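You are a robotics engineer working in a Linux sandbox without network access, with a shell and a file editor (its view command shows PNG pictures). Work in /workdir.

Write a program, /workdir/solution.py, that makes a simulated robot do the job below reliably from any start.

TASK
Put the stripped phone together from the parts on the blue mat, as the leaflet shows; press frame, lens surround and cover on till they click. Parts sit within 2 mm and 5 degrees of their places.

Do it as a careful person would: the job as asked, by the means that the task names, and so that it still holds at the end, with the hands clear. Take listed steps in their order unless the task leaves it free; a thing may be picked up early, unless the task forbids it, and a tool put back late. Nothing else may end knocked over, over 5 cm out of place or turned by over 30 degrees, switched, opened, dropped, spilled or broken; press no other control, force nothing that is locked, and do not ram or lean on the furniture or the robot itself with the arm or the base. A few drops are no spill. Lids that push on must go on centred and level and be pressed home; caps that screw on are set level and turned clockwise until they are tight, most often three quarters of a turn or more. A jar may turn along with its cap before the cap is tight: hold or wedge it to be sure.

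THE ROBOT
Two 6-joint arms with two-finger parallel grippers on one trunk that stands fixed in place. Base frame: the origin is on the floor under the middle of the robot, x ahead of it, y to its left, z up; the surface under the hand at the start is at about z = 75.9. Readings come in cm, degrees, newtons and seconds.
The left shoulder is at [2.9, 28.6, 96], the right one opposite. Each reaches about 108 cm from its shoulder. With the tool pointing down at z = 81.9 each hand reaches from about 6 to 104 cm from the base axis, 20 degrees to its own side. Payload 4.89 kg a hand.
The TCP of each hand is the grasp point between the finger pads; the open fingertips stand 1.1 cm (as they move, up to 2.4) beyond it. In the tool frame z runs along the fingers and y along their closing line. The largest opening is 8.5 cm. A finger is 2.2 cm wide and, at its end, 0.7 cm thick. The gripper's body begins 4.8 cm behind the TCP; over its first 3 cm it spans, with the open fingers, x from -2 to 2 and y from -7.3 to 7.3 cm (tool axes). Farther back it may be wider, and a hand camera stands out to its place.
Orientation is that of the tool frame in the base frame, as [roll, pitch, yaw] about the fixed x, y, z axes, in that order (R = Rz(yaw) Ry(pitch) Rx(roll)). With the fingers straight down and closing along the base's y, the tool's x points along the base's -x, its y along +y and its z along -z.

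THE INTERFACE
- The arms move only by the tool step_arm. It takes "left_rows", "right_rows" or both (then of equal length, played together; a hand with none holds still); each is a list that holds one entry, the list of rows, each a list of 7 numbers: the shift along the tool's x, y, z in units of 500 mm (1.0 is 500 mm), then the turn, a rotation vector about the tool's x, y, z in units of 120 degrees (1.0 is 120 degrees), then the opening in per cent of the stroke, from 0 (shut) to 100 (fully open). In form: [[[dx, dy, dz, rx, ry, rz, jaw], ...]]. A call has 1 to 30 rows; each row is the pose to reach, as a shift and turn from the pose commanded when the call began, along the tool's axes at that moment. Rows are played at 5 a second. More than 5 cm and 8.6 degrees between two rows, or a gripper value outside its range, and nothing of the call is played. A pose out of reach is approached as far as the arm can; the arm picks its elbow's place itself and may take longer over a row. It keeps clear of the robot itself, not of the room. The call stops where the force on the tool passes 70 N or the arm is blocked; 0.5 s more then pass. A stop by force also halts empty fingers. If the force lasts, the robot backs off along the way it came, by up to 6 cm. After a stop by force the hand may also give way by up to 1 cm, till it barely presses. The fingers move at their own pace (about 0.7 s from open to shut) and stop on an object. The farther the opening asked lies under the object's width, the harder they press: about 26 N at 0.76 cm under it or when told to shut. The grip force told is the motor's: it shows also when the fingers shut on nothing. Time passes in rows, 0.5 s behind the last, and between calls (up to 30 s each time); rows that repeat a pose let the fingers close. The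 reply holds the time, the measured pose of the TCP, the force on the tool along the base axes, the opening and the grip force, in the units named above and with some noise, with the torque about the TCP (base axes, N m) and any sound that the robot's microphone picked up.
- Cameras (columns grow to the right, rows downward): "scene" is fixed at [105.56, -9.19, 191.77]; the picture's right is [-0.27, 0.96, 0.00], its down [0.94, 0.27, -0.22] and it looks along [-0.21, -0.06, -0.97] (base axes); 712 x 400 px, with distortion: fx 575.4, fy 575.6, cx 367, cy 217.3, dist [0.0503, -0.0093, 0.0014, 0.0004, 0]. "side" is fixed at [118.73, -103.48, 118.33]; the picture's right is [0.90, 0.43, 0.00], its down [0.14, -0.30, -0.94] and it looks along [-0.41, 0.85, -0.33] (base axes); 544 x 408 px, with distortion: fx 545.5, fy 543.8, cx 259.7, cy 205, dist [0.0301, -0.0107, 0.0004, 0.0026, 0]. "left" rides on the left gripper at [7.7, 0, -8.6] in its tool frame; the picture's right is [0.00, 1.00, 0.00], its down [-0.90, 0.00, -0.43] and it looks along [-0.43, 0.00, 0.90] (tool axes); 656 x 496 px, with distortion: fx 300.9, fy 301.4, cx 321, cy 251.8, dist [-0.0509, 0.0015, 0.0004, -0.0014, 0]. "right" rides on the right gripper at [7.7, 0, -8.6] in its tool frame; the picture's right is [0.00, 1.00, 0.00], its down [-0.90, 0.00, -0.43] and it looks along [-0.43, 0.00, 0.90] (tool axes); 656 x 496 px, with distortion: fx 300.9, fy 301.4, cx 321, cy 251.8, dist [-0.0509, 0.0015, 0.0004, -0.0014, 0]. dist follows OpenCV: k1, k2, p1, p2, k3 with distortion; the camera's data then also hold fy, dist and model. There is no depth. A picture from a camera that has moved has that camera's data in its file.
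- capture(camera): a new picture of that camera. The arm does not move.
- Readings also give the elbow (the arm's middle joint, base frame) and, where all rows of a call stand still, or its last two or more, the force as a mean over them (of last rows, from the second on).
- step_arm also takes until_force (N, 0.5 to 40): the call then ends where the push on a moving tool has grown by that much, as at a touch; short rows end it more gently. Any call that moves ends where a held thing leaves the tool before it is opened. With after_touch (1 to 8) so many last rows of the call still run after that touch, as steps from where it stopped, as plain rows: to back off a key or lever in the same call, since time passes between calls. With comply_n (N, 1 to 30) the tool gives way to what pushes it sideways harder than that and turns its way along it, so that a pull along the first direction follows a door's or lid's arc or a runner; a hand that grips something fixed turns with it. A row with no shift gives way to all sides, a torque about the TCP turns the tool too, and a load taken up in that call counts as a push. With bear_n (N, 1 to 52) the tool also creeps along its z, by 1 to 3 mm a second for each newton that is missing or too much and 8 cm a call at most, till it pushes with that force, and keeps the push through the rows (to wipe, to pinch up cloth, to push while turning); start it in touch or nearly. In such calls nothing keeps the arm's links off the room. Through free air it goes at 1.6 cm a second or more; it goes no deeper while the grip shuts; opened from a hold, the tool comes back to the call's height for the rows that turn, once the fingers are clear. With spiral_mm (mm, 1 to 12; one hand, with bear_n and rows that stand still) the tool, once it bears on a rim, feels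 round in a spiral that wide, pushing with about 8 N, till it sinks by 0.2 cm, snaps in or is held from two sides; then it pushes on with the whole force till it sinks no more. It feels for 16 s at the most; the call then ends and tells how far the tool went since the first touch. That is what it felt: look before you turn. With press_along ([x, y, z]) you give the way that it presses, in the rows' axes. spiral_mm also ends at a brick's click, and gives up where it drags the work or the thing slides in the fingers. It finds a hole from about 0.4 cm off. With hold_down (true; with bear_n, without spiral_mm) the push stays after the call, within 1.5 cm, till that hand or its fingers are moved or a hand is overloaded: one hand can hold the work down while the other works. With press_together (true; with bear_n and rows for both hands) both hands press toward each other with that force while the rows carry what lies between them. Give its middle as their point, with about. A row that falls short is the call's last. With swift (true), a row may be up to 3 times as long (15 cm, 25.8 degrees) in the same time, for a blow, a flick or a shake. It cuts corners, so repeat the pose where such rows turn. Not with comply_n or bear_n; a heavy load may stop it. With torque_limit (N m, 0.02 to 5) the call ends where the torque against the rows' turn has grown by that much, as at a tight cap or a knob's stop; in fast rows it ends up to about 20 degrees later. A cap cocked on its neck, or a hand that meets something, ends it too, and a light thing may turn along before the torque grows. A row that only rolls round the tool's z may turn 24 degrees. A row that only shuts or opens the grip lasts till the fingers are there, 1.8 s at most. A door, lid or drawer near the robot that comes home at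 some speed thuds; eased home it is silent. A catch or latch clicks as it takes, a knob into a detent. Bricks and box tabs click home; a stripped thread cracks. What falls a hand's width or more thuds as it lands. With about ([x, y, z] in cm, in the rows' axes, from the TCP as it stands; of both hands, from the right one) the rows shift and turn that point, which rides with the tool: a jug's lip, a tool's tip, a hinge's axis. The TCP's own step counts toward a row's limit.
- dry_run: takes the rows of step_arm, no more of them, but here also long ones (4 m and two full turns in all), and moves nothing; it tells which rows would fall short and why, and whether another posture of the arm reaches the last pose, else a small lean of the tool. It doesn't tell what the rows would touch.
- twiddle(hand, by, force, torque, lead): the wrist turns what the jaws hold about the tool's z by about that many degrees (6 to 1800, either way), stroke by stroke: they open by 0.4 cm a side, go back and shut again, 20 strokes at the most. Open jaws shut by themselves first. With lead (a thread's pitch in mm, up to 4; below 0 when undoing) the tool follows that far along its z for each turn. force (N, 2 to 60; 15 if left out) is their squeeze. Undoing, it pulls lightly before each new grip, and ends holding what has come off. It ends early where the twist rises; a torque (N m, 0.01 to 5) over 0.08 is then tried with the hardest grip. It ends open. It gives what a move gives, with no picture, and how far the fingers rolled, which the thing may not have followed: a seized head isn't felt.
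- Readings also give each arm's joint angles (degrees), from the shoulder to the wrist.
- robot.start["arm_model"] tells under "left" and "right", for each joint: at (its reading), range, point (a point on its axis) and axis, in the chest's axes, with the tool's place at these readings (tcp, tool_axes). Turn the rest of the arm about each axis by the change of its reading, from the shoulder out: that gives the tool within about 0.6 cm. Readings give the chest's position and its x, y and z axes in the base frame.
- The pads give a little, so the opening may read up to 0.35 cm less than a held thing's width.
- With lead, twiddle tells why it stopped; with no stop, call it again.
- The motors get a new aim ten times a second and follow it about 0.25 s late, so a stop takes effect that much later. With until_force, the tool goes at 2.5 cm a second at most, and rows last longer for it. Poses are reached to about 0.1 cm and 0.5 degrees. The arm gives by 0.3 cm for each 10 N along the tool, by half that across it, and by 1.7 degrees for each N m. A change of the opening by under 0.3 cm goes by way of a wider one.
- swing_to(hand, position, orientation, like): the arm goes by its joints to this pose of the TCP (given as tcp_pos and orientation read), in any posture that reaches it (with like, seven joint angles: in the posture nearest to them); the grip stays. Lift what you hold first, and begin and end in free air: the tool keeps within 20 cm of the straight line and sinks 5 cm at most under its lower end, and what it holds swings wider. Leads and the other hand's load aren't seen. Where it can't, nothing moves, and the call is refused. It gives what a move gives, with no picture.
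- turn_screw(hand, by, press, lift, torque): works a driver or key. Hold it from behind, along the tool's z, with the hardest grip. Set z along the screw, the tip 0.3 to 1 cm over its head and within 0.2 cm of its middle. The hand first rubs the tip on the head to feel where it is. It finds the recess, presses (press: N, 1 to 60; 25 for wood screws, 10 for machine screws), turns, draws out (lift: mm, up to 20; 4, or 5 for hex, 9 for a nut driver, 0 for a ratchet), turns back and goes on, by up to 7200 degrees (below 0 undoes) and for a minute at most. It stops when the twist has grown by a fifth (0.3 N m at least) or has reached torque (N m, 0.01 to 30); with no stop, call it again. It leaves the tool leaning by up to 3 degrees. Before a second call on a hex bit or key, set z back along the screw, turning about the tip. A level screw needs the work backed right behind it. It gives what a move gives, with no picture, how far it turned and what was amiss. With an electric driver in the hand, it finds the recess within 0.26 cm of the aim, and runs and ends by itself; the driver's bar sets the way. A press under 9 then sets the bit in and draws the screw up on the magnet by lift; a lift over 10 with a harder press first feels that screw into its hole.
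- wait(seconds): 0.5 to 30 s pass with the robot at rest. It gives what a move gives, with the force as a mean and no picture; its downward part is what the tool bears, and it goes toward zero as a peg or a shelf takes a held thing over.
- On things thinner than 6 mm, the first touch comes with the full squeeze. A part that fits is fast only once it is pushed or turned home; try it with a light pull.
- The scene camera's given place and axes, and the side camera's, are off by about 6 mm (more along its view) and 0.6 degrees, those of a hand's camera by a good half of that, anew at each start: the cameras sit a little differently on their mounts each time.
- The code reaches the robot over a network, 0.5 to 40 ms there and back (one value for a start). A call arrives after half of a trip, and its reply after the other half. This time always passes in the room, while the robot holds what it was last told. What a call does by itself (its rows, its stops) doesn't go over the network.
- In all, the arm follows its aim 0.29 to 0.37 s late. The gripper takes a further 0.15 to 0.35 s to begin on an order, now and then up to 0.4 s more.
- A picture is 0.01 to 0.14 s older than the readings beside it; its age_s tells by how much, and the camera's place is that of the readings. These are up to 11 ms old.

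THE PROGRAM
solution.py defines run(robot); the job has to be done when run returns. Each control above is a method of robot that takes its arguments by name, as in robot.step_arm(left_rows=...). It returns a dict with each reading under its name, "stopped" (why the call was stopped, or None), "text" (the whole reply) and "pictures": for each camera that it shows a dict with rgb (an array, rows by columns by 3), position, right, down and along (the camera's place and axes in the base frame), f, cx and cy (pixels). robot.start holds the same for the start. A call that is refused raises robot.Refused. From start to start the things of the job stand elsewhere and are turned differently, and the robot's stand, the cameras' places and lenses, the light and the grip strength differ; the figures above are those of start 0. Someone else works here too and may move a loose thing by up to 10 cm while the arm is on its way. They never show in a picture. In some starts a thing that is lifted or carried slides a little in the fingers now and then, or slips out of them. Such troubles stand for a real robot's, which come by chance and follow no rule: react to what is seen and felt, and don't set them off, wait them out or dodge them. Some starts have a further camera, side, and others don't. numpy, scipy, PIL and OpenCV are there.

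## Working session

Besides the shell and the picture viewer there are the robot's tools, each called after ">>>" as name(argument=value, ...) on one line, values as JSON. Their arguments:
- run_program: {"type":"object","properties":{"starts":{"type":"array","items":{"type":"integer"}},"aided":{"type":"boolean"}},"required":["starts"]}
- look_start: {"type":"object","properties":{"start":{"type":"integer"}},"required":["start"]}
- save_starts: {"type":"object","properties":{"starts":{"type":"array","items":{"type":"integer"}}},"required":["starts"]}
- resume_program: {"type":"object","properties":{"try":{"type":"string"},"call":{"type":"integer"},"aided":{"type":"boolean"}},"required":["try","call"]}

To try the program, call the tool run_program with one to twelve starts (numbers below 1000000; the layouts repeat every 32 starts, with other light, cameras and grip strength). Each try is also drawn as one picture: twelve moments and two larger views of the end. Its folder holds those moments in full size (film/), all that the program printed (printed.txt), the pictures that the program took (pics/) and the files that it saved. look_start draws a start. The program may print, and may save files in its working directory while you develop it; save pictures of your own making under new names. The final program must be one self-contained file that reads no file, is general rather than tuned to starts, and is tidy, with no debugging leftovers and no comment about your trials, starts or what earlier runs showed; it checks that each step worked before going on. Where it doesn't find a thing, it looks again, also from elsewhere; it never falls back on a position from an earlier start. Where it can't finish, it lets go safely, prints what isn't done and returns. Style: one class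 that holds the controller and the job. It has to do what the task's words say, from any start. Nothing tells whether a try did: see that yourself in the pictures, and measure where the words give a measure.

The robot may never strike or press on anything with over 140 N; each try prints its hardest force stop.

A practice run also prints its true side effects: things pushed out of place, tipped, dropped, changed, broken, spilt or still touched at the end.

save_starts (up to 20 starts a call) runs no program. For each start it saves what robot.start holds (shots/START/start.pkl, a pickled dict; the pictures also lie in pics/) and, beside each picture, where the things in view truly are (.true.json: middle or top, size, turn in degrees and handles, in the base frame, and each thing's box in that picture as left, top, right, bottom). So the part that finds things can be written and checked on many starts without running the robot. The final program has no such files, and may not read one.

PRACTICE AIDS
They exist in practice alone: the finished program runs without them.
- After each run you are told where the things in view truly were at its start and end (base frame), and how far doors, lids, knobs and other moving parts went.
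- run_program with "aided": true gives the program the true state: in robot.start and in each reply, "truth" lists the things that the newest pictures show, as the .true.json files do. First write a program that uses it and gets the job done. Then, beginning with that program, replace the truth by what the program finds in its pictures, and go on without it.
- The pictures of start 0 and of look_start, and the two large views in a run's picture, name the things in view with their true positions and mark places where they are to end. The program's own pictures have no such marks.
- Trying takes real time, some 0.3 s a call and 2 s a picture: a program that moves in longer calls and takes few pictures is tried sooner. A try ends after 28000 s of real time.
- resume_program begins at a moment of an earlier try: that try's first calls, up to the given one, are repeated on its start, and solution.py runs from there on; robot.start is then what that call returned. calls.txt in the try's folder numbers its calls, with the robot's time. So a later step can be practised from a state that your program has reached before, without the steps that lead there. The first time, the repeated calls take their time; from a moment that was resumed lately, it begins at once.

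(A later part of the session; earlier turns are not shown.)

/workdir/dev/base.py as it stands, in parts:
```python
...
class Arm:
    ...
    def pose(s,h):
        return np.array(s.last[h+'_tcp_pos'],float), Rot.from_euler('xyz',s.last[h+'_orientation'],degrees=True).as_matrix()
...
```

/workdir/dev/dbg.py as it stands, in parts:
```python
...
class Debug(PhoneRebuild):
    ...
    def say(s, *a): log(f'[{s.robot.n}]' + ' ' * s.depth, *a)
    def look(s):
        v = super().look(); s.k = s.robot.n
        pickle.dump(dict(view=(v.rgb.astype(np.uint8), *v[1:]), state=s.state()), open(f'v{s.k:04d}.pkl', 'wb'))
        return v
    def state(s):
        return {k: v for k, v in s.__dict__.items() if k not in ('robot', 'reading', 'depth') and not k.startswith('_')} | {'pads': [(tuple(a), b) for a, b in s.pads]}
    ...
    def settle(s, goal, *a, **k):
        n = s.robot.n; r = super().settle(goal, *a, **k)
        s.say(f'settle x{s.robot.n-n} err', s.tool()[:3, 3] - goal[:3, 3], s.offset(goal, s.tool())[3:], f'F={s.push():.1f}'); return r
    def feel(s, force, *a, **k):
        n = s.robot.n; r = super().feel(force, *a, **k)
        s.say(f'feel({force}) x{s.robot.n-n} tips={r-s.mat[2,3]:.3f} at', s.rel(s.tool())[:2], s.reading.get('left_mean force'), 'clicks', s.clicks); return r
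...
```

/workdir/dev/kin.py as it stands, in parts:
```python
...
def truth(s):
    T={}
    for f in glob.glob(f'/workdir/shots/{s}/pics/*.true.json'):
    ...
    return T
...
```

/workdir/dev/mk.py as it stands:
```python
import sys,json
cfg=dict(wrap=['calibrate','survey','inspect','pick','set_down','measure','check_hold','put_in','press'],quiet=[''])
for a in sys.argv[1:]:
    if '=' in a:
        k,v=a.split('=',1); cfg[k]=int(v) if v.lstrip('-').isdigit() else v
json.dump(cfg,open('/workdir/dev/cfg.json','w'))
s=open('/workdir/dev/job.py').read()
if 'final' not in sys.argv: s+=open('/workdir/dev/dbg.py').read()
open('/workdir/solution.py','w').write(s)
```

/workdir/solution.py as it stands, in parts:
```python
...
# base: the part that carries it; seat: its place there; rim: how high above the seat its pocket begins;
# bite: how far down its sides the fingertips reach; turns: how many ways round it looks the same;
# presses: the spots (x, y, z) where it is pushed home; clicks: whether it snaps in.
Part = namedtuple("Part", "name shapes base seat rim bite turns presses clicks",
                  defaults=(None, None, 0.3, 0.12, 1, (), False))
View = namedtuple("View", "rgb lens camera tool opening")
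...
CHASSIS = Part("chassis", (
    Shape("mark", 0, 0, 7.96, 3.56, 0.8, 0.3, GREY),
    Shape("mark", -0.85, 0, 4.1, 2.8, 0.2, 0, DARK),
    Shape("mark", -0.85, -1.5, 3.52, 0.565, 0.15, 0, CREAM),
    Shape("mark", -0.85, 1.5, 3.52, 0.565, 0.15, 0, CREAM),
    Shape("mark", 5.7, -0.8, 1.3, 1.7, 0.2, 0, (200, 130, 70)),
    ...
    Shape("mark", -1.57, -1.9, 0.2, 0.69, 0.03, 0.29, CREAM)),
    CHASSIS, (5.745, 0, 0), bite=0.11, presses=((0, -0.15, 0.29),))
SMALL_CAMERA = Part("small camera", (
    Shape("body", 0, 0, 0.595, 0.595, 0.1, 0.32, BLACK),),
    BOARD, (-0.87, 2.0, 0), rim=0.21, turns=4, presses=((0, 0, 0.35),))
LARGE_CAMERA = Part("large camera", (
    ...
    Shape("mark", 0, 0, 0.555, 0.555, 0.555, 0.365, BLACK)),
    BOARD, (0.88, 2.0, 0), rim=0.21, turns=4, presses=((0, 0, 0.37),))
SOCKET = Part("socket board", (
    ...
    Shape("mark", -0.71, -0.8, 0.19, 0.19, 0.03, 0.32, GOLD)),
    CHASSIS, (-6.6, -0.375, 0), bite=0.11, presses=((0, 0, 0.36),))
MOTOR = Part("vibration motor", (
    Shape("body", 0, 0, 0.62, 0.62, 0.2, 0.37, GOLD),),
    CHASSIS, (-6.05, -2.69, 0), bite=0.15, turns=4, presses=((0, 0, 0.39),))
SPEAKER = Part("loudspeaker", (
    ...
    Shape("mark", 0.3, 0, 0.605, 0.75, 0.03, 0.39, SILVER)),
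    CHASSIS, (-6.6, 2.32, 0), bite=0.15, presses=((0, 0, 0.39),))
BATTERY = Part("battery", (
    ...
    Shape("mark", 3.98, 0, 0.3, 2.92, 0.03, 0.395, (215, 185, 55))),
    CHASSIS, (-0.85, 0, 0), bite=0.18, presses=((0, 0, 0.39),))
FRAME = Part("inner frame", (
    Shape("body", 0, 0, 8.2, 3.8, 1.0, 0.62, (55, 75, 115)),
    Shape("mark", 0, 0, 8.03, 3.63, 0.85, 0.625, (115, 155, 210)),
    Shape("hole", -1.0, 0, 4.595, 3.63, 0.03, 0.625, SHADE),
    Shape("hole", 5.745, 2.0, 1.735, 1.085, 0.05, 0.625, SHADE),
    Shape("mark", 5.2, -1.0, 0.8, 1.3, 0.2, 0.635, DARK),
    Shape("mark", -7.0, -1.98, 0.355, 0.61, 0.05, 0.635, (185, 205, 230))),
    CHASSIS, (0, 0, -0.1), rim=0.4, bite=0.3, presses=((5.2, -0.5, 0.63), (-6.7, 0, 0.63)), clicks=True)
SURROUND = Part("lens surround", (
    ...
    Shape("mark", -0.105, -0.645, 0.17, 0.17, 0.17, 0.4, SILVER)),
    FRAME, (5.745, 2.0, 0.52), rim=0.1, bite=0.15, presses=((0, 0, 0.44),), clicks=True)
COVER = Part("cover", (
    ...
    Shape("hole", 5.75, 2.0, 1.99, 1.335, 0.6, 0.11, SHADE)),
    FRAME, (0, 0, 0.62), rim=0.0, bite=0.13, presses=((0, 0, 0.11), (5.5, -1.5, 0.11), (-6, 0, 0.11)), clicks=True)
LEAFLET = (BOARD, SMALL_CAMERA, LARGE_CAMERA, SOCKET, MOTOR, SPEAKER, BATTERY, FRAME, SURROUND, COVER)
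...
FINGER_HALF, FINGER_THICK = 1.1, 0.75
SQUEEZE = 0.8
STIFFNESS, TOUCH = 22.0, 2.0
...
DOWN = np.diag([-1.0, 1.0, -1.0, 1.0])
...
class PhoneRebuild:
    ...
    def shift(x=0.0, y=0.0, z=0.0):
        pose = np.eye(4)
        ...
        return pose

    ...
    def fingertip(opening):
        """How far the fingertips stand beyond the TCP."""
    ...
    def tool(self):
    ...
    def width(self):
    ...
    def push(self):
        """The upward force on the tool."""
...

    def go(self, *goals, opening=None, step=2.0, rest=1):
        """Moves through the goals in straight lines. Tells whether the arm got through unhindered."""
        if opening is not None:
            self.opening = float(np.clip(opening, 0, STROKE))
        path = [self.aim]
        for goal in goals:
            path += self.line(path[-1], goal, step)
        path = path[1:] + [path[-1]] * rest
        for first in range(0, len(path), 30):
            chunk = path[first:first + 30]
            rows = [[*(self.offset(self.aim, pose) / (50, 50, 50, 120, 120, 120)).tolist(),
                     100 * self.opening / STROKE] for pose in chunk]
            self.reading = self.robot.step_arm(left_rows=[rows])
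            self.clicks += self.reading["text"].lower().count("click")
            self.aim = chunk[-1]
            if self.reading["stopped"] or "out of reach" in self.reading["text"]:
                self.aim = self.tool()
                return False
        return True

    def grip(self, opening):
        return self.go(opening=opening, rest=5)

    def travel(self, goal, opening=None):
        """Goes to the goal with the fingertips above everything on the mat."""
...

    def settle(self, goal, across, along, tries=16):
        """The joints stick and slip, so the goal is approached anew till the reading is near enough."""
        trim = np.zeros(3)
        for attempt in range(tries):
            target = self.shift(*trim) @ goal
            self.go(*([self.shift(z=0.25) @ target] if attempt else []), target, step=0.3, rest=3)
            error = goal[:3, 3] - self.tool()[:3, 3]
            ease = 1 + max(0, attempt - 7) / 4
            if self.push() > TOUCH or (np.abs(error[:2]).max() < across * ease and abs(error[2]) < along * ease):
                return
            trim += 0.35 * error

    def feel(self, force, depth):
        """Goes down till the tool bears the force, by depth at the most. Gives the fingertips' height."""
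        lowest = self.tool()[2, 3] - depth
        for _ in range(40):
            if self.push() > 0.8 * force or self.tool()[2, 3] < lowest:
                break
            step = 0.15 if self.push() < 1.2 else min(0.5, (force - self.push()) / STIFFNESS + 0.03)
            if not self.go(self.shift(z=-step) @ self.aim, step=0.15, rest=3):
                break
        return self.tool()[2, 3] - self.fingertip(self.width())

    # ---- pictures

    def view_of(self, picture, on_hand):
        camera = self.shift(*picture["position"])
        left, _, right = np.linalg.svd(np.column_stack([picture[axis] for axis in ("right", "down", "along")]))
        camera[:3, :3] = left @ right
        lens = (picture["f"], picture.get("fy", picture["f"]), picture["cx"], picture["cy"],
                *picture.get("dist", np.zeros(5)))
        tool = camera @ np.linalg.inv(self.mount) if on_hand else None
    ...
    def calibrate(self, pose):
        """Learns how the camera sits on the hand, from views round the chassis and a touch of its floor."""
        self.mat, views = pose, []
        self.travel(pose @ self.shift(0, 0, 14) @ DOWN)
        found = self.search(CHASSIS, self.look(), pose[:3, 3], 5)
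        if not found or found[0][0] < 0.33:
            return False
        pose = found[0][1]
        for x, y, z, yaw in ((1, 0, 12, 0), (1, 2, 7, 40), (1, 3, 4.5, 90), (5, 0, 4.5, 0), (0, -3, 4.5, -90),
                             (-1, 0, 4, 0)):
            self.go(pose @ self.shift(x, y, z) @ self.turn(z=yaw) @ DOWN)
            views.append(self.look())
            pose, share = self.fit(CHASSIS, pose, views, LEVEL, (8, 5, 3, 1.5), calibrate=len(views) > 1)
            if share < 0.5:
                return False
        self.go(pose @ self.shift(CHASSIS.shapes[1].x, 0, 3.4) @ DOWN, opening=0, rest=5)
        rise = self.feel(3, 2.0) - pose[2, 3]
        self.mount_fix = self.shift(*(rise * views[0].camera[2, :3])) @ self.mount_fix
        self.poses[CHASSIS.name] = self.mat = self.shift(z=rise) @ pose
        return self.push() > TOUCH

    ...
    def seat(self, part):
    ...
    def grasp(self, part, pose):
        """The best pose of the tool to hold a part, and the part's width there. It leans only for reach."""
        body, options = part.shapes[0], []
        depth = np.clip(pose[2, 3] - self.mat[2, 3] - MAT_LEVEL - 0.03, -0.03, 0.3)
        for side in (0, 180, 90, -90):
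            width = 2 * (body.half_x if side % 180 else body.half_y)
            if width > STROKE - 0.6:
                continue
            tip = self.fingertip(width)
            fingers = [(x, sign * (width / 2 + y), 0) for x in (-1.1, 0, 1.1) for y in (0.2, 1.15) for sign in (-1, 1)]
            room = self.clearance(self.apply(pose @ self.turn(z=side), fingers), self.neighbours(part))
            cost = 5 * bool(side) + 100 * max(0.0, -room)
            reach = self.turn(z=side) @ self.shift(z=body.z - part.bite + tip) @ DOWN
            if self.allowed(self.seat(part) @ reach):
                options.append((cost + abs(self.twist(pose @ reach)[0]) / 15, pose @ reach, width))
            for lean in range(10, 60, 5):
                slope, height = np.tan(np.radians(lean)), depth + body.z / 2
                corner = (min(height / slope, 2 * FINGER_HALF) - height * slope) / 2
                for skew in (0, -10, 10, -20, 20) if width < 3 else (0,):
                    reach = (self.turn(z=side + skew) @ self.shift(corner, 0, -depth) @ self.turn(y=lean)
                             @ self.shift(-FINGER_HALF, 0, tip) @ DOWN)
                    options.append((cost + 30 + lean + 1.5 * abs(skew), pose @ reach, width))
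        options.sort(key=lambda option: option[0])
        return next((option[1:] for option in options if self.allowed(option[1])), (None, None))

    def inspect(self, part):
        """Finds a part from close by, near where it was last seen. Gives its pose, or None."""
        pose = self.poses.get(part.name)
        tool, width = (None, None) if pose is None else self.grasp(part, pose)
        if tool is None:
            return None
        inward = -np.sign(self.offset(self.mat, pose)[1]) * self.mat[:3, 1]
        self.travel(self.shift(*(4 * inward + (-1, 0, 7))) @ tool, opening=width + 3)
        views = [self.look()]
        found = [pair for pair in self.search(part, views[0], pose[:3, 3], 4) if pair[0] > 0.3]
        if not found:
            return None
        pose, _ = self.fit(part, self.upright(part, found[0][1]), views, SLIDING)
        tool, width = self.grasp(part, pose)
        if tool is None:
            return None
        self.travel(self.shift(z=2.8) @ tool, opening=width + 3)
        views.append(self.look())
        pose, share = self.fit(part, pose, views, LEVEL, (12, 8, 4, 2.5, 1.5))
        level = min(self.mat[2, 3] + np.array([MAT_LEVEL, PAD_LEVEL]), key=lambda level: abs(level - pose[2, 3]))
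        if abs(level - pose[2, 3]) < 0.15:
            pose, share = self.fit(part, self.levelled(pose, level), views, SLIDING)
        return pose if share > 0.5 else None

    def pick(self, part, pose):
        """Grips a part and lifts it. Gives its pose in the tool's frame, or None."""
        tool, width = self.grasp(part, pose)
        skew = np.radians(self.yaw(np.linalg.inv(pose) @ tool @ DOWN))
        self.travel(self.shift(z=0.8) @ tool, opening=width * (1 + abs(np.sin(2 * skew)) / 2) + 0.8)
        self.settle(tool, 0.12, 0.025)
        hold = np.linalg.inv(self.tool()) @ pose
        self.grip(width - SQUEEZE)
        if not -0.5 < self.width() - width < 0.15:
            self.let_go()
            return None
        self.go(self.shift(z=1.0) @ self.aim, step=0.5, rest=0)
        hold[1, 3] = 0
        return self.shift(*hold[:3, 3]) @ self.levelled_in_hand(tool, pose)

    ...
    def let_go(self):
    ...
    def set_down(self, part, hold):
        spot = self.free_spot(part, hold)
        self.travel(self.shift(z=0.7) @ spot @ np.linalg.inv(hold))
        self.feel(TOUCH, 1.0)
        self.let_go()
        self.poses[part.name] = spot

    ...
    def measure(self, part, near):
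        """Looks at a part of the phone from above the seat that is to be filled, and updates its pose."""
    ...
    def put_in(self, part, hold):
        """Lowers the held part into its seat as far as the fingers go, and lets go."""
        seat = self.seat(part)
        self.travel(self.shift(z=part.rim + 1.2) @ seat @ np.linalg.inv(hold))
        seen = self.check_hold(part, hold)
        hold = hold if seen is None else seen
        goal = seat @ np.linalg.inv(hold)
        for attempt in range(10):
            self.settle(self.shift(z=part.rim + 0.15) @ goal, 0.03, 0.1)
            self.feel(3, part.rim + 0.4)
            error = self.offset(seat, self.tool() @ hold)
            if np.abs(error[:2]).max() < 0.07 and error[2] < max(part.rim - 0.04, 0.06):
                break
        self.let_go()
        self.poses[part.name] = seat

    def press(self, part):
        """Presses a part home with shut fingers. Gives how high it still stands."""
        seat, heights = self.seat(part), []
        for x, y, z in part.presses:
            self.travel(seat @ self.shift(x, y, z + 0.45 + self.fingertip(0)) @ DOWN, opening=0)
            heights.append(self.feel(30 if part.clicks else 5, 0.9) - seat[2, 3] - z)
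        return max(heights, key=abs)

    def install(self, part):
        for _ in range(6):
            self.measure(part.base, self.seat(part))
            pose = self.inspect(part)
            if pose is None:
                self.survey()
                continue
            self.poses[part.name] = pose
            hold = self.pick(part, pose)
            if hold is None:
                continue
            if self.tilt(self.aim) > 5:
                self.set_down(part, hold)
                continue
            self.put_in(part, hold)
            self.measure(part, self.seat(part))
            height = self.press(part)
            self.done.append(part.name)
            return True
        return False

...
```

View /workdir/pics/a.png

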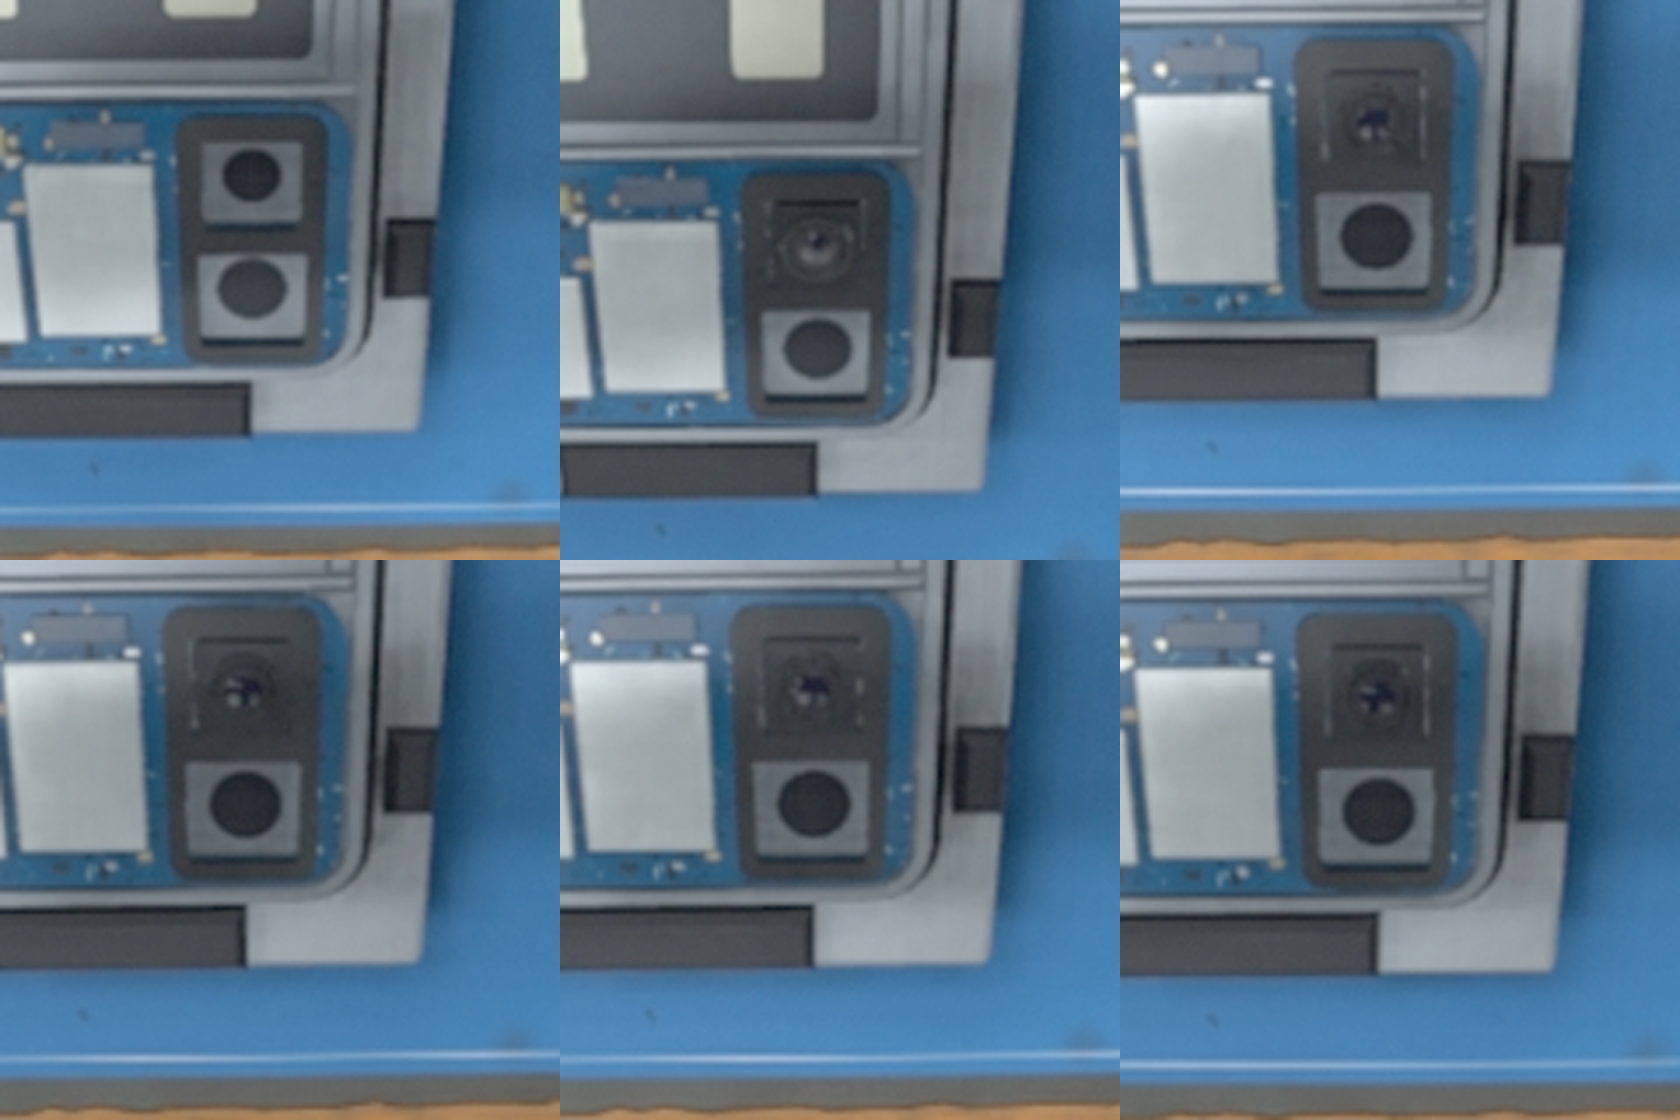

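```bash
cd /workdir; python3 - <<'EOF'
s=open('dev/job.py').read()
def rep(a,b,n=1):
    global s
    assert s.count(a)>=1,a
    s=s.replace(a,b)
rep('''# bite: how far down its sides the fingertips reach; turns''','''# tips: how high above its underside the fingertips grip; turns''')
rep('"name shapes base seat rim bite turns presses clicks",\n                  defaults=(None, None, 0.3, 0.12, 1, (), False))','"name shapes base seat rim tips turns presses clicks",\n                  defaults=(None, None, 0.3, 0.04, 1, (), False))')
rep('(5.745, 0, 0), bite=0.11,','(5.745, 0, 0),')
rep('(-6.6, -0.375, 0), bite=0.11,','(-6.6, -0.375, 0),')
rep('(-6.05, -2.69, 0), bite=0.15,','(-6.05, -2.69, 0),')
rep('(-6.6, 2.32, 0), bite=0.15,','(-6.6, 2.32, 0), tips=0.1,')
rep('(-0.85, 0, 0), bite=0.18,','(-0.85, 0, 0), tips=0.07,')
rep('rim=0.4, bite=0.3,','rim=0.4, tips=0.25,')
rep('rim=0.1, bite=0.15,','rim=0.1, tips=0.09,')
rep('rim=0.0, bite=0.13,','rim=0.0, tips=-0.13,')
rep('rim=0.21, turns=4, presses=((0, 0, 0.35),)','turns=4, presses=((0, 0, 0.37),)')
rep('rim=0.21, turns=4, presses=((0, 0, 0.37),)','turns=4, presses=((0, 0, 0.37),)')
rep('self.shift(z=body.z - part.bite + tip)','self.shift(z=max(part.tips, -depth) + tip)')
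rep('-0.03, 0.3)','-0.02, 0.3)')
rep('SQUEEZE = 0.8','SQUEEZE = 0.65')
a=s.index('    def settle(self, goal'); b=s.index('    # ---- pictures')
s=s[:a]+'''    def settle(self, goal, across, along, tries=16):
        """The joints stick and slip, so the goal is approached anew till the reading is near enough."""
        trim = np.zeros(3)
        for attempt in range(tries):
            target = self.shift(*trim) @ goal
            self.go(*([self.shift(z=0.3) @ target] if attempt else []), target, step=0.4, rest=2)
            error = goal[:3, 3] - self.tool()[:3, 3]
            if self.push() > 1.2:
                error[2] = 0
            ease = 1 + max(0, attempt - 7) / 4
            if np.abs(error[:2]).max() < across * ease and abs(error[2]) < along * ease:
                return
            trim += 0.35 * error

    def feel(self, pose, force, depth):
        """Pushes down with the force where a touch is expected, or up to depth lower. Gives the tips' height."""
        self.go(self.shift(z=-force / STIFFNESS) @ pose, step=0.4, rest=3)
        while self.push() < 0.65 * force and self.aim[2, 3] > pose[2, 3] - depth - force / STIFFNESS:
            if not self.go(self.shift(z=-0.06 - (force - self.push()) / STIFFNESS) @ self.aim, step=0.4, rest=3):
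                break
        return self.tool()[2, 3] - self.fingertip(self.width())

'''+s[b:]
rep('def go(self, *goals, opening=None, step=2.0, rest=1)','def go(self, *goals, opening=None, step=3.0, rest=1)')
rep('return self.go(opening=opening, rest=5)','return self.go(opening=opening, rest=3)')
rep('''        self.go(pose @ self.shift(CHASSIS.shapes[1].x, 0, 3.4) @ DOWN, opening=0, rest=5)
        rise = self.feel(3, 2.0) - pose[2, 3]
''','''        floor = pose @ self.shift(CHASSIS.shapes[1].x, 0, self.fingertip(0)) @ DOWN
        self.go(self.shift(z=1.2) @ floor, opening=0, rest=4)
        rise = self.feel(self.shift(z=0.3) @ floor, 5, 1.5) - pose[2, 3]
''')
rep('''        if abs(level - pose[2, 3]) < 0.15:''','''        if abs(level - pose[2, 3]) < 0.3:''')
rep('''        self.feel(TOUCH, 1.0)
''','''        self.feel(spot @ np.linalg.inv(hold), TOUCH, 0.3)
''')
a=s.index('        for attempt in range(10):\n            self.settle(self.shift(z=part.rim + 0.15)'); b=s.index('        self.let_go()\n        self.poses[part.name] = seat')
s=s[:a]+'''        self.settle(self.shift(z=part.rim + 0.25) @ goal, 0.06, 0.15)
        self.settle(self.shift(z=(0 if part is FRAME else part.rim - part.tips) - 0.08) @ goal, 0.03, 0.1)
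'''+s[b:]
rep('''            self.travel(seat @ self.shift(x, y, z + 0.45 + self.fingertip(0)) @ DOWN, opening=0)
            heights.append(self.feel(30 if part.clicks else 5, 0.9) - seat[2, 3] - z)
''','''            top = seat @ self.shift(x, y, z + self.fingertip(0)) @ DOWN
            self.travel(self.shift(z=0.7) @ top, opening=0)
            heights.append(self.feel(top, 25 if part.clicks else 5, 0.4) - seat[2, 3] - z)
''')
rep('''            self.measure(part, self.seat(part))
            height = self.press(part)
''','''            self.measure(part, self.seat(part))
            height = self.press(part)
            self.measure(part, self.seat(part))
''')
open('dev/job.py','w').write(s)
s=open('dev/dbg.py').read()
rep('''    def feel(s, force, *a, **k):
        n = s.robot.n; r = super().feel(force, *a, **k)''','''    def feel(s, pose, force, *a, **k):
        n = s.robot.n; r = super().feel(pose, force, *a, **k)''')
rep('''        return v
    def state''','''        if s.robot.truth and s.mat is not None:
            things = s.robot.truth['things'] if isinstance(s.robot.truth, dict) else s.robot.truth
            cur = {t['name']: (t['centre'], t.get('yaw'), t.get('tilt'), t.get('foot_top_z')) for t in things if 'size' in t}
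            old = s.__dict__.setdefault('_truth', {})
            for k, t in cur.items():
                if k in old and old[k] != t: s.say('   TRUTH', k, t)
            old.update(cur)
        return v
    def state''')
open('dev/dbg.py','w').write(s)
EOF
python3 dev/mk.py resume=/workdir/runs/009_start5/state_2.pkl
```

```text
(no output)
```

>>> resume_program(try="009_start5", call=99, aided=true)

```text
start 5: the program ran to its end; ended at 603 s after 282 calls; force stops 0; side effects: none; picture: runs/011_start5/film.png
truly, at the start (base frame, cm): logic board middle [80.6, 11.0, 77.5], turned -90.0 degrees; large camera middle [81.3, 3.2, 77.5], turned -90.0 degrees; small camera middle [81.3, -1.8, 77.5], turned -90.0 degrees; socket board middle [75.3, 3.2, 77.5], turned -90.0 degrees; phone loudspeaker middle [75.3, -2.3, 77.5], turned -90.0 degrees; vibration motor middle [68.3, -2.3, 77.5], turned -90.0 degrees; phone battery middle [70.3, 11.5, 77.5], turned -90.0 degrees; inner frame middle [72.8, 36.8, 77.6], turned -90.0 degrees; lens surround middle [68.3, 3.2, 77.5], turned -90.0 degrees; teal phone cover middle [74.6, 48.3, 77.4], turned -90.0 degrees; phone rebuild leaflet middle [66.2, -33.6, 89.2], turned -99.0 degrees; phone chassis middle [72.8, 24.0, 78.2], turned -90.0 degrees; blue repair mat middle [72.8, 24.0, 77.1], turned -90.0 degrees; electric glue remover middle [88.3, -12.2, 77.2], turned -38.0 degrees; opened phone middle [91.1, -25.2, 76.6], turned -9.0 degrees; charging port middle [89.9, -32.7, 76.7], slid to -0.0 (shut 0.0, open 0.0)
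truly, at the end (base frame, cm): logic board middle [78.6, 23.9, 78.3], turned -90.0 degrees; large camera middle [79.5, 25.9, 78.4], turned -91.0 degrees; socket board middle [66.3, 23.6, 78.3], turned -90.0 degrees; phone loudspeaker middle [66.3, 26.3, 78.3], turned -90.0 degrees; vibration motor middle [66.8, 21.3, 78.3], turned -91.0 degrees; phone battery middle [70.5, 12.4, 77.5], turned -89.0 degrees; inner frame middle [72.9, 23.9, 78.4], turned -90.0 degrees; lens surround middle [78.6, 25.9, 78.8], turned -90.0 degrees; teal phone cover middle [72.7, 25.7, 79.0], turned -97.0 degrees; phone chassis middle [72.9, 23.9, 78.2], turned -90.0 degrees; blue repair mat middle [72.8, 24.0, 77.1], turned -90.0 degrees; phone rebuild leaflet middle [66.2, -33.6, 89.2], turned -99.0 degrees; screw tray middle [92.5, 40.0, 76.6], turned -86.0 degrees; electric glue remover middle [88.3, -12.2, 77.2], turned -38.0 degrees; solder reel middle [97.2, 30.0, 77.1], turned -90.0 degrees; opened phone middle [91.1, -25.2, 76.6], turned -9.0 degrees
truly, parts that move: charging port slides from 0 (shut) to 0 (open) mm: -0 at the start, -0 to -0 on the way, -0 at the end; screwdriver swivel turns from 0 (shut) to 360 (open) degrees: 0 at the start, 0 to 0 on the way, 0 at the end; glue remover switch slides from 0 (shut) to 6 (open) mm: 0 at the start, 0 to 0 on the way, 0 at the end; glue remover rod turns from 0 (shut) to 360 (open) degrees: 0 at the start, 0 to 0 on the way, 0 at the end
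The phone is put together.
calls 381 clock 603.1 clicks 0 real 831s
```

```bash
cd /workdir; grep -vE "search|inspect|measure|n=1.* -0.82|put_in" runs/011_start5/log.txt | cut -c1-200
```

```text
[99] === INSTALL large camera t 193.6
[102]  fit logic board v102 n=1 share=0.76 [ 5.817 -0.055 -0.     0.    -0.     0.13 ] moved [-0.004 -0.025  0.    -0.    -0.     0.233]
[106]  fit large camera v106 n=2 share=0.89 [  8.525 -20.807  -0.888  -0.      0.     -0.205] moved [ 0.015 -0.016 -0.068  0.    -0.     0.75 ]
[106]  fit large camera v106 n=2 share=0.89 [  8.487 -20.804  -0.82   -0.      0.     -0.122] moved [-0.038  0.002 -0.     0.    -0.     0.083]
[110]  settle x3 err [ 0.016  0.015 -0.007] [0.    0.    0.066] F=0.0
[111]  grip 0.76 -> 1.38 g=26.4 F=[0.22, 0.02, -0.01] tips=-0.787
[112] pick large camera -> [  0.016   0.      2.458  -0.    180.      0.   ]
[114]      TRUTH large camera ([79.7, 26.1, 79.9], -90.0, 1, [79.6, 80.1])
[114]   fit large camera v114 n=1 share=0.77 [ 6.883  2.076  1.494  0.01  -0.127 -0.171] moved [ 0.031 -0.015  0.     0.001 -0.023  0.017]
[114]  check_hold large camera -> [ -0.015  -0.015   2.458   0.027 179.977  -0.001]
[117]  settle x3 err [-0.03   0.008 -0.026] [-0.001 -0.023  0.301] F=-0.1
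[123]  settle x6 err [-0.02  -0.012  0.104] [-0.001 -0.023  0.301] F=1.2
[124]  grip 1.98 -> 2.0 g=0.0 F=[-0.1, 0.68, 2.21] tips=0.307
[128]     TRUTH large camera ([79.5, 25.9, 78.4], -91.0, 0, [78.1, 78.6])
[128]     TRUTH small camera ([77.7, 25.9, 78.5], -90.0, 17, [78.1, 78.9])
[128]  fit large camera v128 n=1 share=0.94 [ 6.7    1.939 -0.     0.    -0.    -1.856] moved [ 0.007 -0.009  0.     0.    -0.    -1.986]
[130]  feel(5) x1 tips=0.415 at [6.736 1.958] [0.76, 1.03, 3.87] clicks 0
[130] press large camera -> 0.04493629321034576
[133]     TRUTH phone chassis ([72.9, 23.9, 78.2], -90.0, 0, [77.9, 78.4])
[133]  fit large camera v133 n=1 share=0.92 [ 6.696  1.89  -0.     0.    -0.    -0.716] moved [-0.002 -0.049  0.    -0.    -0.     1.14 ]
[133] === INSTALL socket board t 242.3
[135]  fit chassis v135 n=1 share=1.00 [ 0.046 -0.062 -0.     0.    -0.    -0.115] moved [ 0.062 -0.071  0.     0.    -0.    -0.123]
[139]  fit socket board v139 n=2 share=0.83 [  2.527 -20.803  -0.857  -0.      0.      0.314] moved [ 0.018 -0.009 -0.037 -0.    -0.    -0.076]
[139]  fit socket board v139 n=2 share=0.84 [  2.506 -20.796  -0.82   -0.      0.      0.446] moved [-0.021  0.006 -0.     0.    -0.     0.131]
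[142]  settle x2 err [ 0.001 -0.006  0.003] [ 0.    -0.1    0.334] F=0.2
[143]  grip 2.17 -> 2.81 g=22.6 F=[0.23, -0.03, 0.2] tips=-0.768
[144] pick socket board -> [   0.006    0.       2.416   -0.    -180.      -0.   ]
[146]      TRUTH socket board ([66.3, 23.6, 79.9], -90.0, 1, [79.6, 80.1])
[146]   fit socket board v146 n=1 share=0.72 [-6.511 -0.323  1.483 -0.026 -0.438 -0.217] moved [ 0.019 -0.007  0.003  0.002 -0.3    0.023]
[146]  check_hold socket board -> [ -0.014  -0.007   2.413   0.037 179.7    -0.003]
[149]  settle x3 err [-0.001 -0.037  0.103] [-0.002 -0.4    0.05 ] F=0.3
[161]  settle x12 err [ 0.059 -0.017  0.053] [-0.002 -0.3    0.05 ] F=2.6
[162]  grip 3.41 -> 3.43 g=0.5 F=[-0.18, -0.13, 1.25] tips=0.253
[166]     TRUTH socket board ([66.3, 23.6, 78.3], -90.0, 0, [78.1, 78.6])
[166]     TRUTH phone chassis ([72.9, 24.0, 78.2], -90.0, 0, [77.9, 78.4])
[166]  fit socket board v166 n=1 share=0.68 [-6.477 -0.405 -0.     0.    -0.     0.445] moved [ 0.078  0.019  0.     0.    -0.     0.56 ]
[168]  feel(5) x1 tips=0.381 at [-6.627 -0.404] [-1.79, 0.02, 4.31] clicks 0
[168] press socket board -> 0.020789244656128303
[171]  fit socket board v171 n=1 share=0.72 [-6.453 -0.425 -0.     0.    -0.    -0.302] moved [ 0.024 -0.021  0.    -0.    -0.    -0.748]
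[171] === INSTALL vibration motor t 297.3
[173]  fit chassis v173 n=1 share=0.92 [ 0.066 -0.037  0.     0.    -0.    -0.112] moved [ 0.02   0.025  0.     0.    -0.     0.002]
[177]  fit vibration motor v177 n=2 share=0.91 [ -4.487 -26.305  -0.824  -0.      0.      0.082] moved [ 0.016 -0.004 -0.004 -0.     0.     0.568]
[177]  fit vibration motor v177 n=2 share=0.88 [ -4.489 -26.305  -0.82   -0.      0.     -0.085] moved [-0.002  0.    -0.    -0.     0.    -0.167]
[179]  settle x1 err [-0.084  0.03   0.013] [ 0.1   -0.1    0.104] F=0.1
[180]  grip 0.59 -> 1.21 g=24.5 F=[-0.05, 0.03, 0.07] tips=-0.766
[181] pick vibration motor -> [  -0.08     0.       2.478    0.    -180.       0.   ]
[183]      TRUTH vibration motor ([66.8, 21.4, 79.7], -90.0, 0, [79.5, 79.9])
[183]   fit vibration motor v183 n=1 share=0.61 [-6.067 -2.615  1.482 -0.115 -0.194 -0.205] moved [-0.099  0.003  0.    -0.    -0.025 -0.001]
[183]  check_hold vibration motor -> [  0.019   0.003   2.478  -0.002 179.975   0.   ]
[185]  settle x2 err [ 0.014 -0.007 -0.04 ] [ 0.1   -0.124  0.077] F=-0.2
[186]  settle x1 err [-0.006  0.013  0.12 ] [ 0.1   -0.124  0.077] F=2.4
[187]  grip 1.81 -> 1.84 g=0.1 F=[-0.47, -0.87, 2.54] tips=0.339
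[191]     TRUTH vibration motor ([66.8, 21.3, 78.3], -91.0, 0, [78.1, 78.5])
[191]  fit vibration motor v191 n=1 share=1.00 [-6.016 -2.704  0.     0.    -0.    -0.68 ] moved [-0.027  0.012  0.    -0.    -0.    -0.568]
[193]  feel(5) x1 tips=0.363 at [-5.955 -2.672] [-0.68, -0.48, 4.51] clicks 0
[193] press vibration motor -> -0.026987193307817292
[196]  fit vibration motor v196 n=1 share=1.00 [-5.994 -2.711  0.     0.    -0.    -1.751] moved [ 0.023 -0.007  0.     0.     0.    -1.071]
[196] === INSTALL loudspeaker t 332.4
[198]  fit chassis v198 n=1 share=0.80 [ 0.1   -0.044  0.     0.    -0.    -0.147] moved [ 0.034 -0.007  0.    -0.    -0.    -0.035]
[202]  fit loudspeaker v202 n=2 share=0.95 [  2.556 -26.306  -0.924  -0.      0.     -0.119] moved [ 0.035 -0.018 -0.104  0.     0.     0.191]
[202]  fit loudspeaker v202 n=2 share=0.94 [  2.511 -26.297  -0.82   -0.      0.     -0.215] moved [-0.045  0.009 -0.     0.     0.    -0.097]
[211]  settle x8 err [-0.002  0.003  0.006] [ 0.1   -0.1   -0.027] F=0.4
[212]  grip 1.39 -> 2.04 g=23.1 F=[0.02, 0.07, 0.07] tips=-0.734
[213] pick loudspeaker -> [  0.002   0.      2.519   0.    180.      0.   ]
[215]      TRUTH phone loudspeaker ([66.2, 26.3, 79.9], -91.0, 1, [79.7, 80.1])
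[215]   fit loudspeaker v215 n=1 share=0.67 [-6.531  2.282  1.492 -0.119 -0.21  -0.25 ] moved [ 0.041 -0.009  0.001  0.002 -0.043 -0.05 ]
[215]  check_hold loudspeaker -> [ -0.039  -0.009   2.519  -0.079 179.957  -0.003]
[217]  settle x2 err [ 0.025 -0.021  0.082] [ 0.098 -0.143  0.092] F=-0.0
[224]  settle x7 err [-0.015  0.009  0.072] [ 0.098 -0.143  0.092] F=1.0
[225]  grip 2.64 -> 2.67 g=1.0 F=[-0.25, -0.46, 3.08] tips=0.377
[229]     TRUTH phone loudspeaker ([66.3, 26.3, 78.3], -90.0, 0, [78.1, 78.6])
[229]  fit loudspeaker v229 n=1 share=0.91 [-6.532  2.313  0.     0.    -0.     0.497] moved [-0.038  0.021  0.     0.    -0.     0.644]
[231]  feel(5) x1 tips=0.403 at [-6.467  2.251] [-0.85, 0.44, 5.44] clicks 0
[231] press loudspeaker -> 0.012971006213633118
[234]  fit loudspeaker v234 n=1 share=0.93 [-6.506  2.288  0.     0.    -0.     0.699] moved [ 0.026 -0.026  0.     0.    -0.     0.202]
[234] === INSTALL battery t 388.9
[236]  fit chassis v236 n=1 share=0.99 [ 0.068 -0.039  0.     0.    -0.    -0.123] moved [-0.032  0.005 -0.     0.    -0.     0.024]
[240]  fit battery v240 n=2 share=0.95 [ -2.502 -12.499  -0.79   -0.      0.      0.017] moved [-0.012 -0.025  0.03   0.    -0.    -0.15 ]
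[240]  fit battery v240 n=2 share=0.97 [ -2.482 -12.495  -0.82   -0.      0.      0.048] moved [ 0.019  0.004  0.     0.    -0.     0.032]
[243]  settle x1 err [0.055 0.016 0.014] [ 0.1    0.1   -0.163] F=-0.5
[244]  grip 5.22 -> 5.96 g=22.1 F=[-0.04, 0.22, 0.33] tips=-0.686
[245] pick battery -> [  0.051   0.      2.016   0.    180.     -0.   ]
[247]      TRUTH phone battery ([70.5, 12.5, 77.5], -89.0, 0, [77.3, 77.7])
[247]   fit battery v247 n=1 share=0.45 [-0.758 -0.587  2.125 -0.173 -0.001  0.342] moved [ 0.02  -0.011  0.001 -0.001  0.023  0.089]
[247]  check_hold battery -> [   0.031   -0.011    2.016   -0.139 -179.977   -0.002]
[251]  settle x4 err [-0.048  0.047 -0.056] [0.101 0.123 0.077] F=0.0
[257]  settle x6 err [-0.018 -0.013  0.124] [0.201 0.223 0.077] F=4.6
[258]  grip 5.84 -> 5.93 g=0.0 F=[0.02, -0.24, 0.31] tips=0.401
[262]     TRUTH small camera ([77.8, 25.9, 78.4], -90.0, 0, [78.1, 78.6])
[262]  fit battery v262 n=1 share=0.73 [-0.694 -0.095  0.     0.    -0.    -0.12 ] moved [ 0.089 -0.058  0.    -0.     0.     0.003]
[265]  feel(5) x2 tips=-0.030 at [-0.78  -0.065] [-1.52, -0.1, 3.65] clicks 0
[265] press battery -> -0.42027556750959094
[268]     TRUTH small camera ([77.8, 26.0, 78.4], -90.0, 0, [78.1, 78.6])
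[268]  fit battery v268 n=1 share=0.69 [-0.687 -0.103  0.     0.    -0.    -0.094] moved [ 0.007 -0.008 -0.    -0.     0.     0.025]
[268] === INSTALL inner frame t 436.5
[270]  fit chassis v270 n=1 share=0.98 [ 0.079 -0.013  0.     0.    -0.    -0.089] moved [ 0.011  0.026 -0.    -0.    -0.     0.033]
[274]  fit inner frame v274 n=2 share=0.86 [-0.007 12.813 -0.811 -0.     0.    -0.026] moved [-0.025 -0.003  0.009  0.    -0.    -0.01 ]
[274]  fit inner frame v274 n=2 share=0.86 [-0.007 12.813 -0.82  -0.     0.    -0.03 ] moved [-0.     0.     0.    -0.    -0.    -0.004]
[280]  settle x4 err [-0.056 -0.015 -0.02 ] [ 0.2   -0.    -0.242] F=0.0
[281]  grip 6.95 -> 7.61 g=23.1 F=[-0.12, 0.15, -0.16] tips=-0.576
[282] pick inner frame -> [  -0.056    0.       1.671    0.    -180.      -0.   ]
[284]      TRUTH inner frame ([72.8, 24.0, 79.9], -90.0, 0, [79.6, 80.3])
[284]   fit inner frame v284 n=1 share=0.89 [-0.093 -0.023  1.503 -0.296 -0.048  0.047] moved [ 0.006 -0.008 -0.016  0.001  0.043 -0.145]
[284]  check_hold inner frame -> [  -0.062   -0.008    1.686    0.228 -179.957    0.001]
[288]  settle x4 err [-0.059  0.046 -0.036] [ 0.199  0.042 -0.156] F=-0.3
  [289] TEXT None heard: snap
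[289]  settle x1 err [-0.029  0.026  0.154] [ 0.299 -0.158 -0.156] F=5.2
[290]  grip 8.21 -> 8.25 g=0.0 F=[-0.11, -0.05, 0.17] tips=0.474
[294]     TRUTH logic board ([78.6, 23.9, 78.4], -90.0, 0, [78.2, 78.5])
[294]     TRUTH large camera ([79.5, 25.9, 78.4], -91.0, 0, [78.2, 78.6])
[294]     TRUTH small camera ([77.7, 26.0, 78.4], -90.0, 0, [78.2, 78.6])
[294]     TRUTH socket board ([66.3, 23.6, 78.4], -90.0, 0, [78.1, 78.6])
[294]     TRUTH phone loudspeaker ([66.3, 26.3, 78.4], -90.0, 0, [78.1, 78.6])
[294]     TRUTH inner frame ([72.9, 24.0, 78.4], -90.0, 0, [78.1, 78.8])
[294]     TRUTH phone chassis ([72.9, 24.0, 78.2], -90.0, 0, [77.9, 78.5])
[294]  fit inner frame v294 n=1 share=0.70 [ 0.038 -0.015 -0.1    0.    -0.     0.033] moved [-0.04  -0.002  0.    -0.    -0.     0.122]
[296]  feel(25) x1 tips=0.513 at [ 5.216 -0.551] [-7.37, 3.29, 22.84] clicks 0
[299]  feel(25) x1 tips=0.493 at [-6.624 -0.013] [-6.72, 1.54, 25.29] clicks 0
[299] press inner frame -> -0.03697984903825102
[302]     TRUTH logic board ([78.6, 23.9, 78.3], -90.0, 0, [78.1, 78.5])
[302]     TRUTH large camera ([79.5, 25.9, 78.4], -91.0, 0, [78.1, 78.6])
[302]     TRUTH small camera ([77.7, 25.9, 78.4], -90.0, 0, [78.1, 78.6])
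[302]     TRUTH socket board ([66.3, 23.6, 78.3], -90.0, 0, [78.1, 78.6])
[302]     TRUTH phone loudspeaker ([66.3, 26.3, 78.3], -90.0, 0, [78.1, 78.6])
[302]     TRUTH inner frame ([72.9, 24.0, 78.4], -90.0, 0, [78.1, 78.7])
[302]     TRUTH phone chassis ([72.9, 24.0, 78.2], -90.0, 0, [77.9, 78.4])
[302]  fit inner frame v302 n=1 share=0.76 [ 0.052 -0.036 -0.1    0.    -0.     0.006] moved [ 0.014 -0.021  0.     0.    -0.    -0.027]
[302] === INSTALL lens surround t 485.0
[304]  fit inner frame v304 n=1 share=0.92 [ 0.078 -0.036 -0.1    0.    -0.    -0.032] moved [ 0.026  0.     0.    -0.    -0.    -0.038]
[308]  fit lens surround v308 n=2 share=0.87 [ -4.443 -20.808  -0.844  -0.      0.      0.018] moved [ 0.003 -0.004 -0.024  0.    -0.    -0.101]
[308]  fit lens surround v308 n=2 share=0.88 [ -4.457 -20.806  -0.82   -0.      0.      0.068] moved [-0.014  0.002 -0.     0.    -0.     0.05 ]
[310]  settle x1 err [-0.013 -0.066  0.021] [ 0.3   -0.1   -0.043] F=-0.1
[311]  grip 1.95 -> 2.63 g=22.5 F=[0.1, 0.15, -0.13] tips=-0.698
[312] pick lens surround -> [ -0.009   0.      2.498  -0.    180.      0.   ]
[314]      TRUTH lens surround ([78.5, 25.9, 80.1], -90.0, 2, [79.8, 80.4])
[314]   fit lens surround v314 n=1 share=0.79 [ 5.764  1.915  1.712 -0.336 -0.155  0.102] moved [ 0.04  -0.023  0.003  0.    -0.013 -0.041]
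[314]  check_hold lens surround -> [ -0.048  -0.023   2.495  -0.065 179.987  -0.001]
[317]  settle x3 err [-0.051  0.017 -0.013] [ 0.3   -0.113 -0.102] F=-0.0
  [318] TEXT None heard: snap
[318]  settle x1 err [-0.011  0.017  0.107] [ 0.1   -0.113 -0.102] F=1.8
[319]  grip 3.23 -> 3.21 g=0.1 F=[-0.2, -0.16, 1.82] tips=0.539
[323]     TRUTH large camera ([79.4, 25.9, 78.4], -91.0, 0, [78.1, 78.6])
[323]     TRUTH phone loudspeaker ([66.2, 26.3, 78.3], -90.0, 0, [78.1, 78.6])
[323]     TRUTH vibration motor ([66.7, 21.3, 78.3], -91.0, 0, [78.1, 78.5])
[323]     TRUTH inner frame ([72.8, 23.9, 78.4], -90.0, 0, [78.1, 78.7])
[323]     TRUTH lens surround ([78.6, 25.9, 78.8], -90.0, 0, [78.6, 79.1])
[323]     TRUTH phone chassis ([72.8, 23.9, 78.2], -90.0, 0, [77.9, 78.4])
[323]  fit lens surround v323 n=1 share=0.94 [ 5.75   1.958  0.42   0.    -0.     0.086] moved [-0.074 -0.003  0.     0.    -0.     0.118]
  [325] TEXT None heard: pop
[325]  feel(25) x1 tips=0.811 at [5.826 1.941] [-5.65, 0.16, 23.57] clicks 0
[325] press lens surround -> -0.04892700034503378
  [326] TEXT None heard: snap
[328]     TRUTH large camera ([79.5, 25.9, 78.4], -91.0, 0, [78.1, 78.6])
[328]     TRUTH phone loudspeaker ([66.3, 26.3, 78.3], -90.0, 0, [78.1, 78.6])
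[328]     TRUTH vibration motor ([66.8, 21.3, 78.3], -91.0, 0, [78.1, 78.5])
[328]     TRUTH inner frame ([72.9, 24.0, 78.4], -90.0, 0, [78.1, 78.7])
[328]     TRUTH phone chassis ([72.9, 24.0, 78.2], -90.0, 0, [77.9, 78.4])
[328]  fit lens surround v328 n=1 share=0.94 [ 5.816  1.958  0.42   0.    -0.    -0.019] moved [ 0.066  0.     0.    -0.    -0.    -0.105]
[328] === INSTALL cover t 523.1
[330]  fit inner frame v330 n=1 share=0.77 [ 0.024 -0.042 -0.1    0.    -0.    -0.139] moved [-0.053 -0.006  0.     0.     0.    -0.107]
[334]  fit cover v334 n=2 share=0.97 [ 1.819 24.303 -0.799 -0.     0.     0.009] moved [ 0.017 -0.004  0.021  0.    -0.     0.01 ]
[334]  fit cover v334 n=2 share=0.96 [ 1.819 24.306 -0.82  -0.     0.    -0.006] moved [ 0.     0.003  0.     0.    -0.    -0.015]
[344]  settle x8 err [0.032 0.004 0.005] [ 0.2   -0.1   -0.118] F=-0.1
[345]  grip 6.79 -> 7.41 g=22.7 F=[-0.04, 0.1, 0.06] tips=-0.935
[346] pick cover -> [   0.034    0.       1.37    -0.    -180.      -0.   ]
[348]      TRUTH teal phone cover ([72.7, 25.7, 79.0], -97.0, 2, [78.7, 79.3])
[348]   fit cover v348 n=1 share=0.32 [ 0.026  1.473  2.739 -0.207 -0.099  0.469] moved [ 0.018 -0.018  0.005 -0.004  0.096  0.368]
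[348]  check_hold cover -> None
[354]  settle x6 err [-0.02  -0.048  0.182] [-0.7    0.102 -0.35 ] F=4.5
[363]  settle x9 err [0.02  0.012 0.362] [-0.7    0.102 -0.35 ] F=8.4
[364]  grip 7.41 -> 7.46 g=0.1 F=[-0.16, 0.13, 0.44] tips=0.873
[368]     TRUTH vibration motor ([66.8, 21.2, 78.3], -91.0, 0, [78.1, 78.5])
[368]     TRUTH phone battery ([70.5, 12.4, 77.5], -89.0, 0, [77.3, 77.7])
[368]     TRUTH inner frame ([72.9, 23.9, 78.4], -90.0, 0, [78.1, 78.7])
[368]     TRUTH teal phone cover ([72.8, 25.6, 79.0], -97.0, 2, [78.7, 79.3])
[368]     TRUTH phone chassis ([72.9, 23.9, 78.2], -90.0, 0, [77.9, 78.4])
[368]  fit cover v368 n=1 share=0.48 [-0.022 -0.131  0.52   0.    -0.    -0.068] moved [-0.046 -0.089 -0.     0.     0.     0.071]
[370]  feel(25) x1 tips=0.848 at [0.046 0.1  ] [-7.25, -0.59, 28.29] clicks 0
[373]  feel(25) x1 tips=0.778 at [ 5.446 -1.299] [-7.27, 1.27, 25.49] clicks 0
[376]  feel(25) x1 tips=0.688 at [-5.954  0.079] [-4.47, -0.04, 25.77] clicks 0
[376] press cover -> 0.21715438718039992
[379]     TRUTH vibration motor ([66.8, 21.3, 78.3], -91.0, 0, [78.1, 78.5])
[379]     TRUTH teal phone cover ([72.7, 25.7, 79.0], -97.0, 2, [78.7, 79.3])
[379]  fit cover v379 n=1 share=0.47 [ 0.014 -0.117  0.52   0.    -0.    -0.103] moved [ 0.037  0.015 -0.     0.     0.    -0.035]
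```

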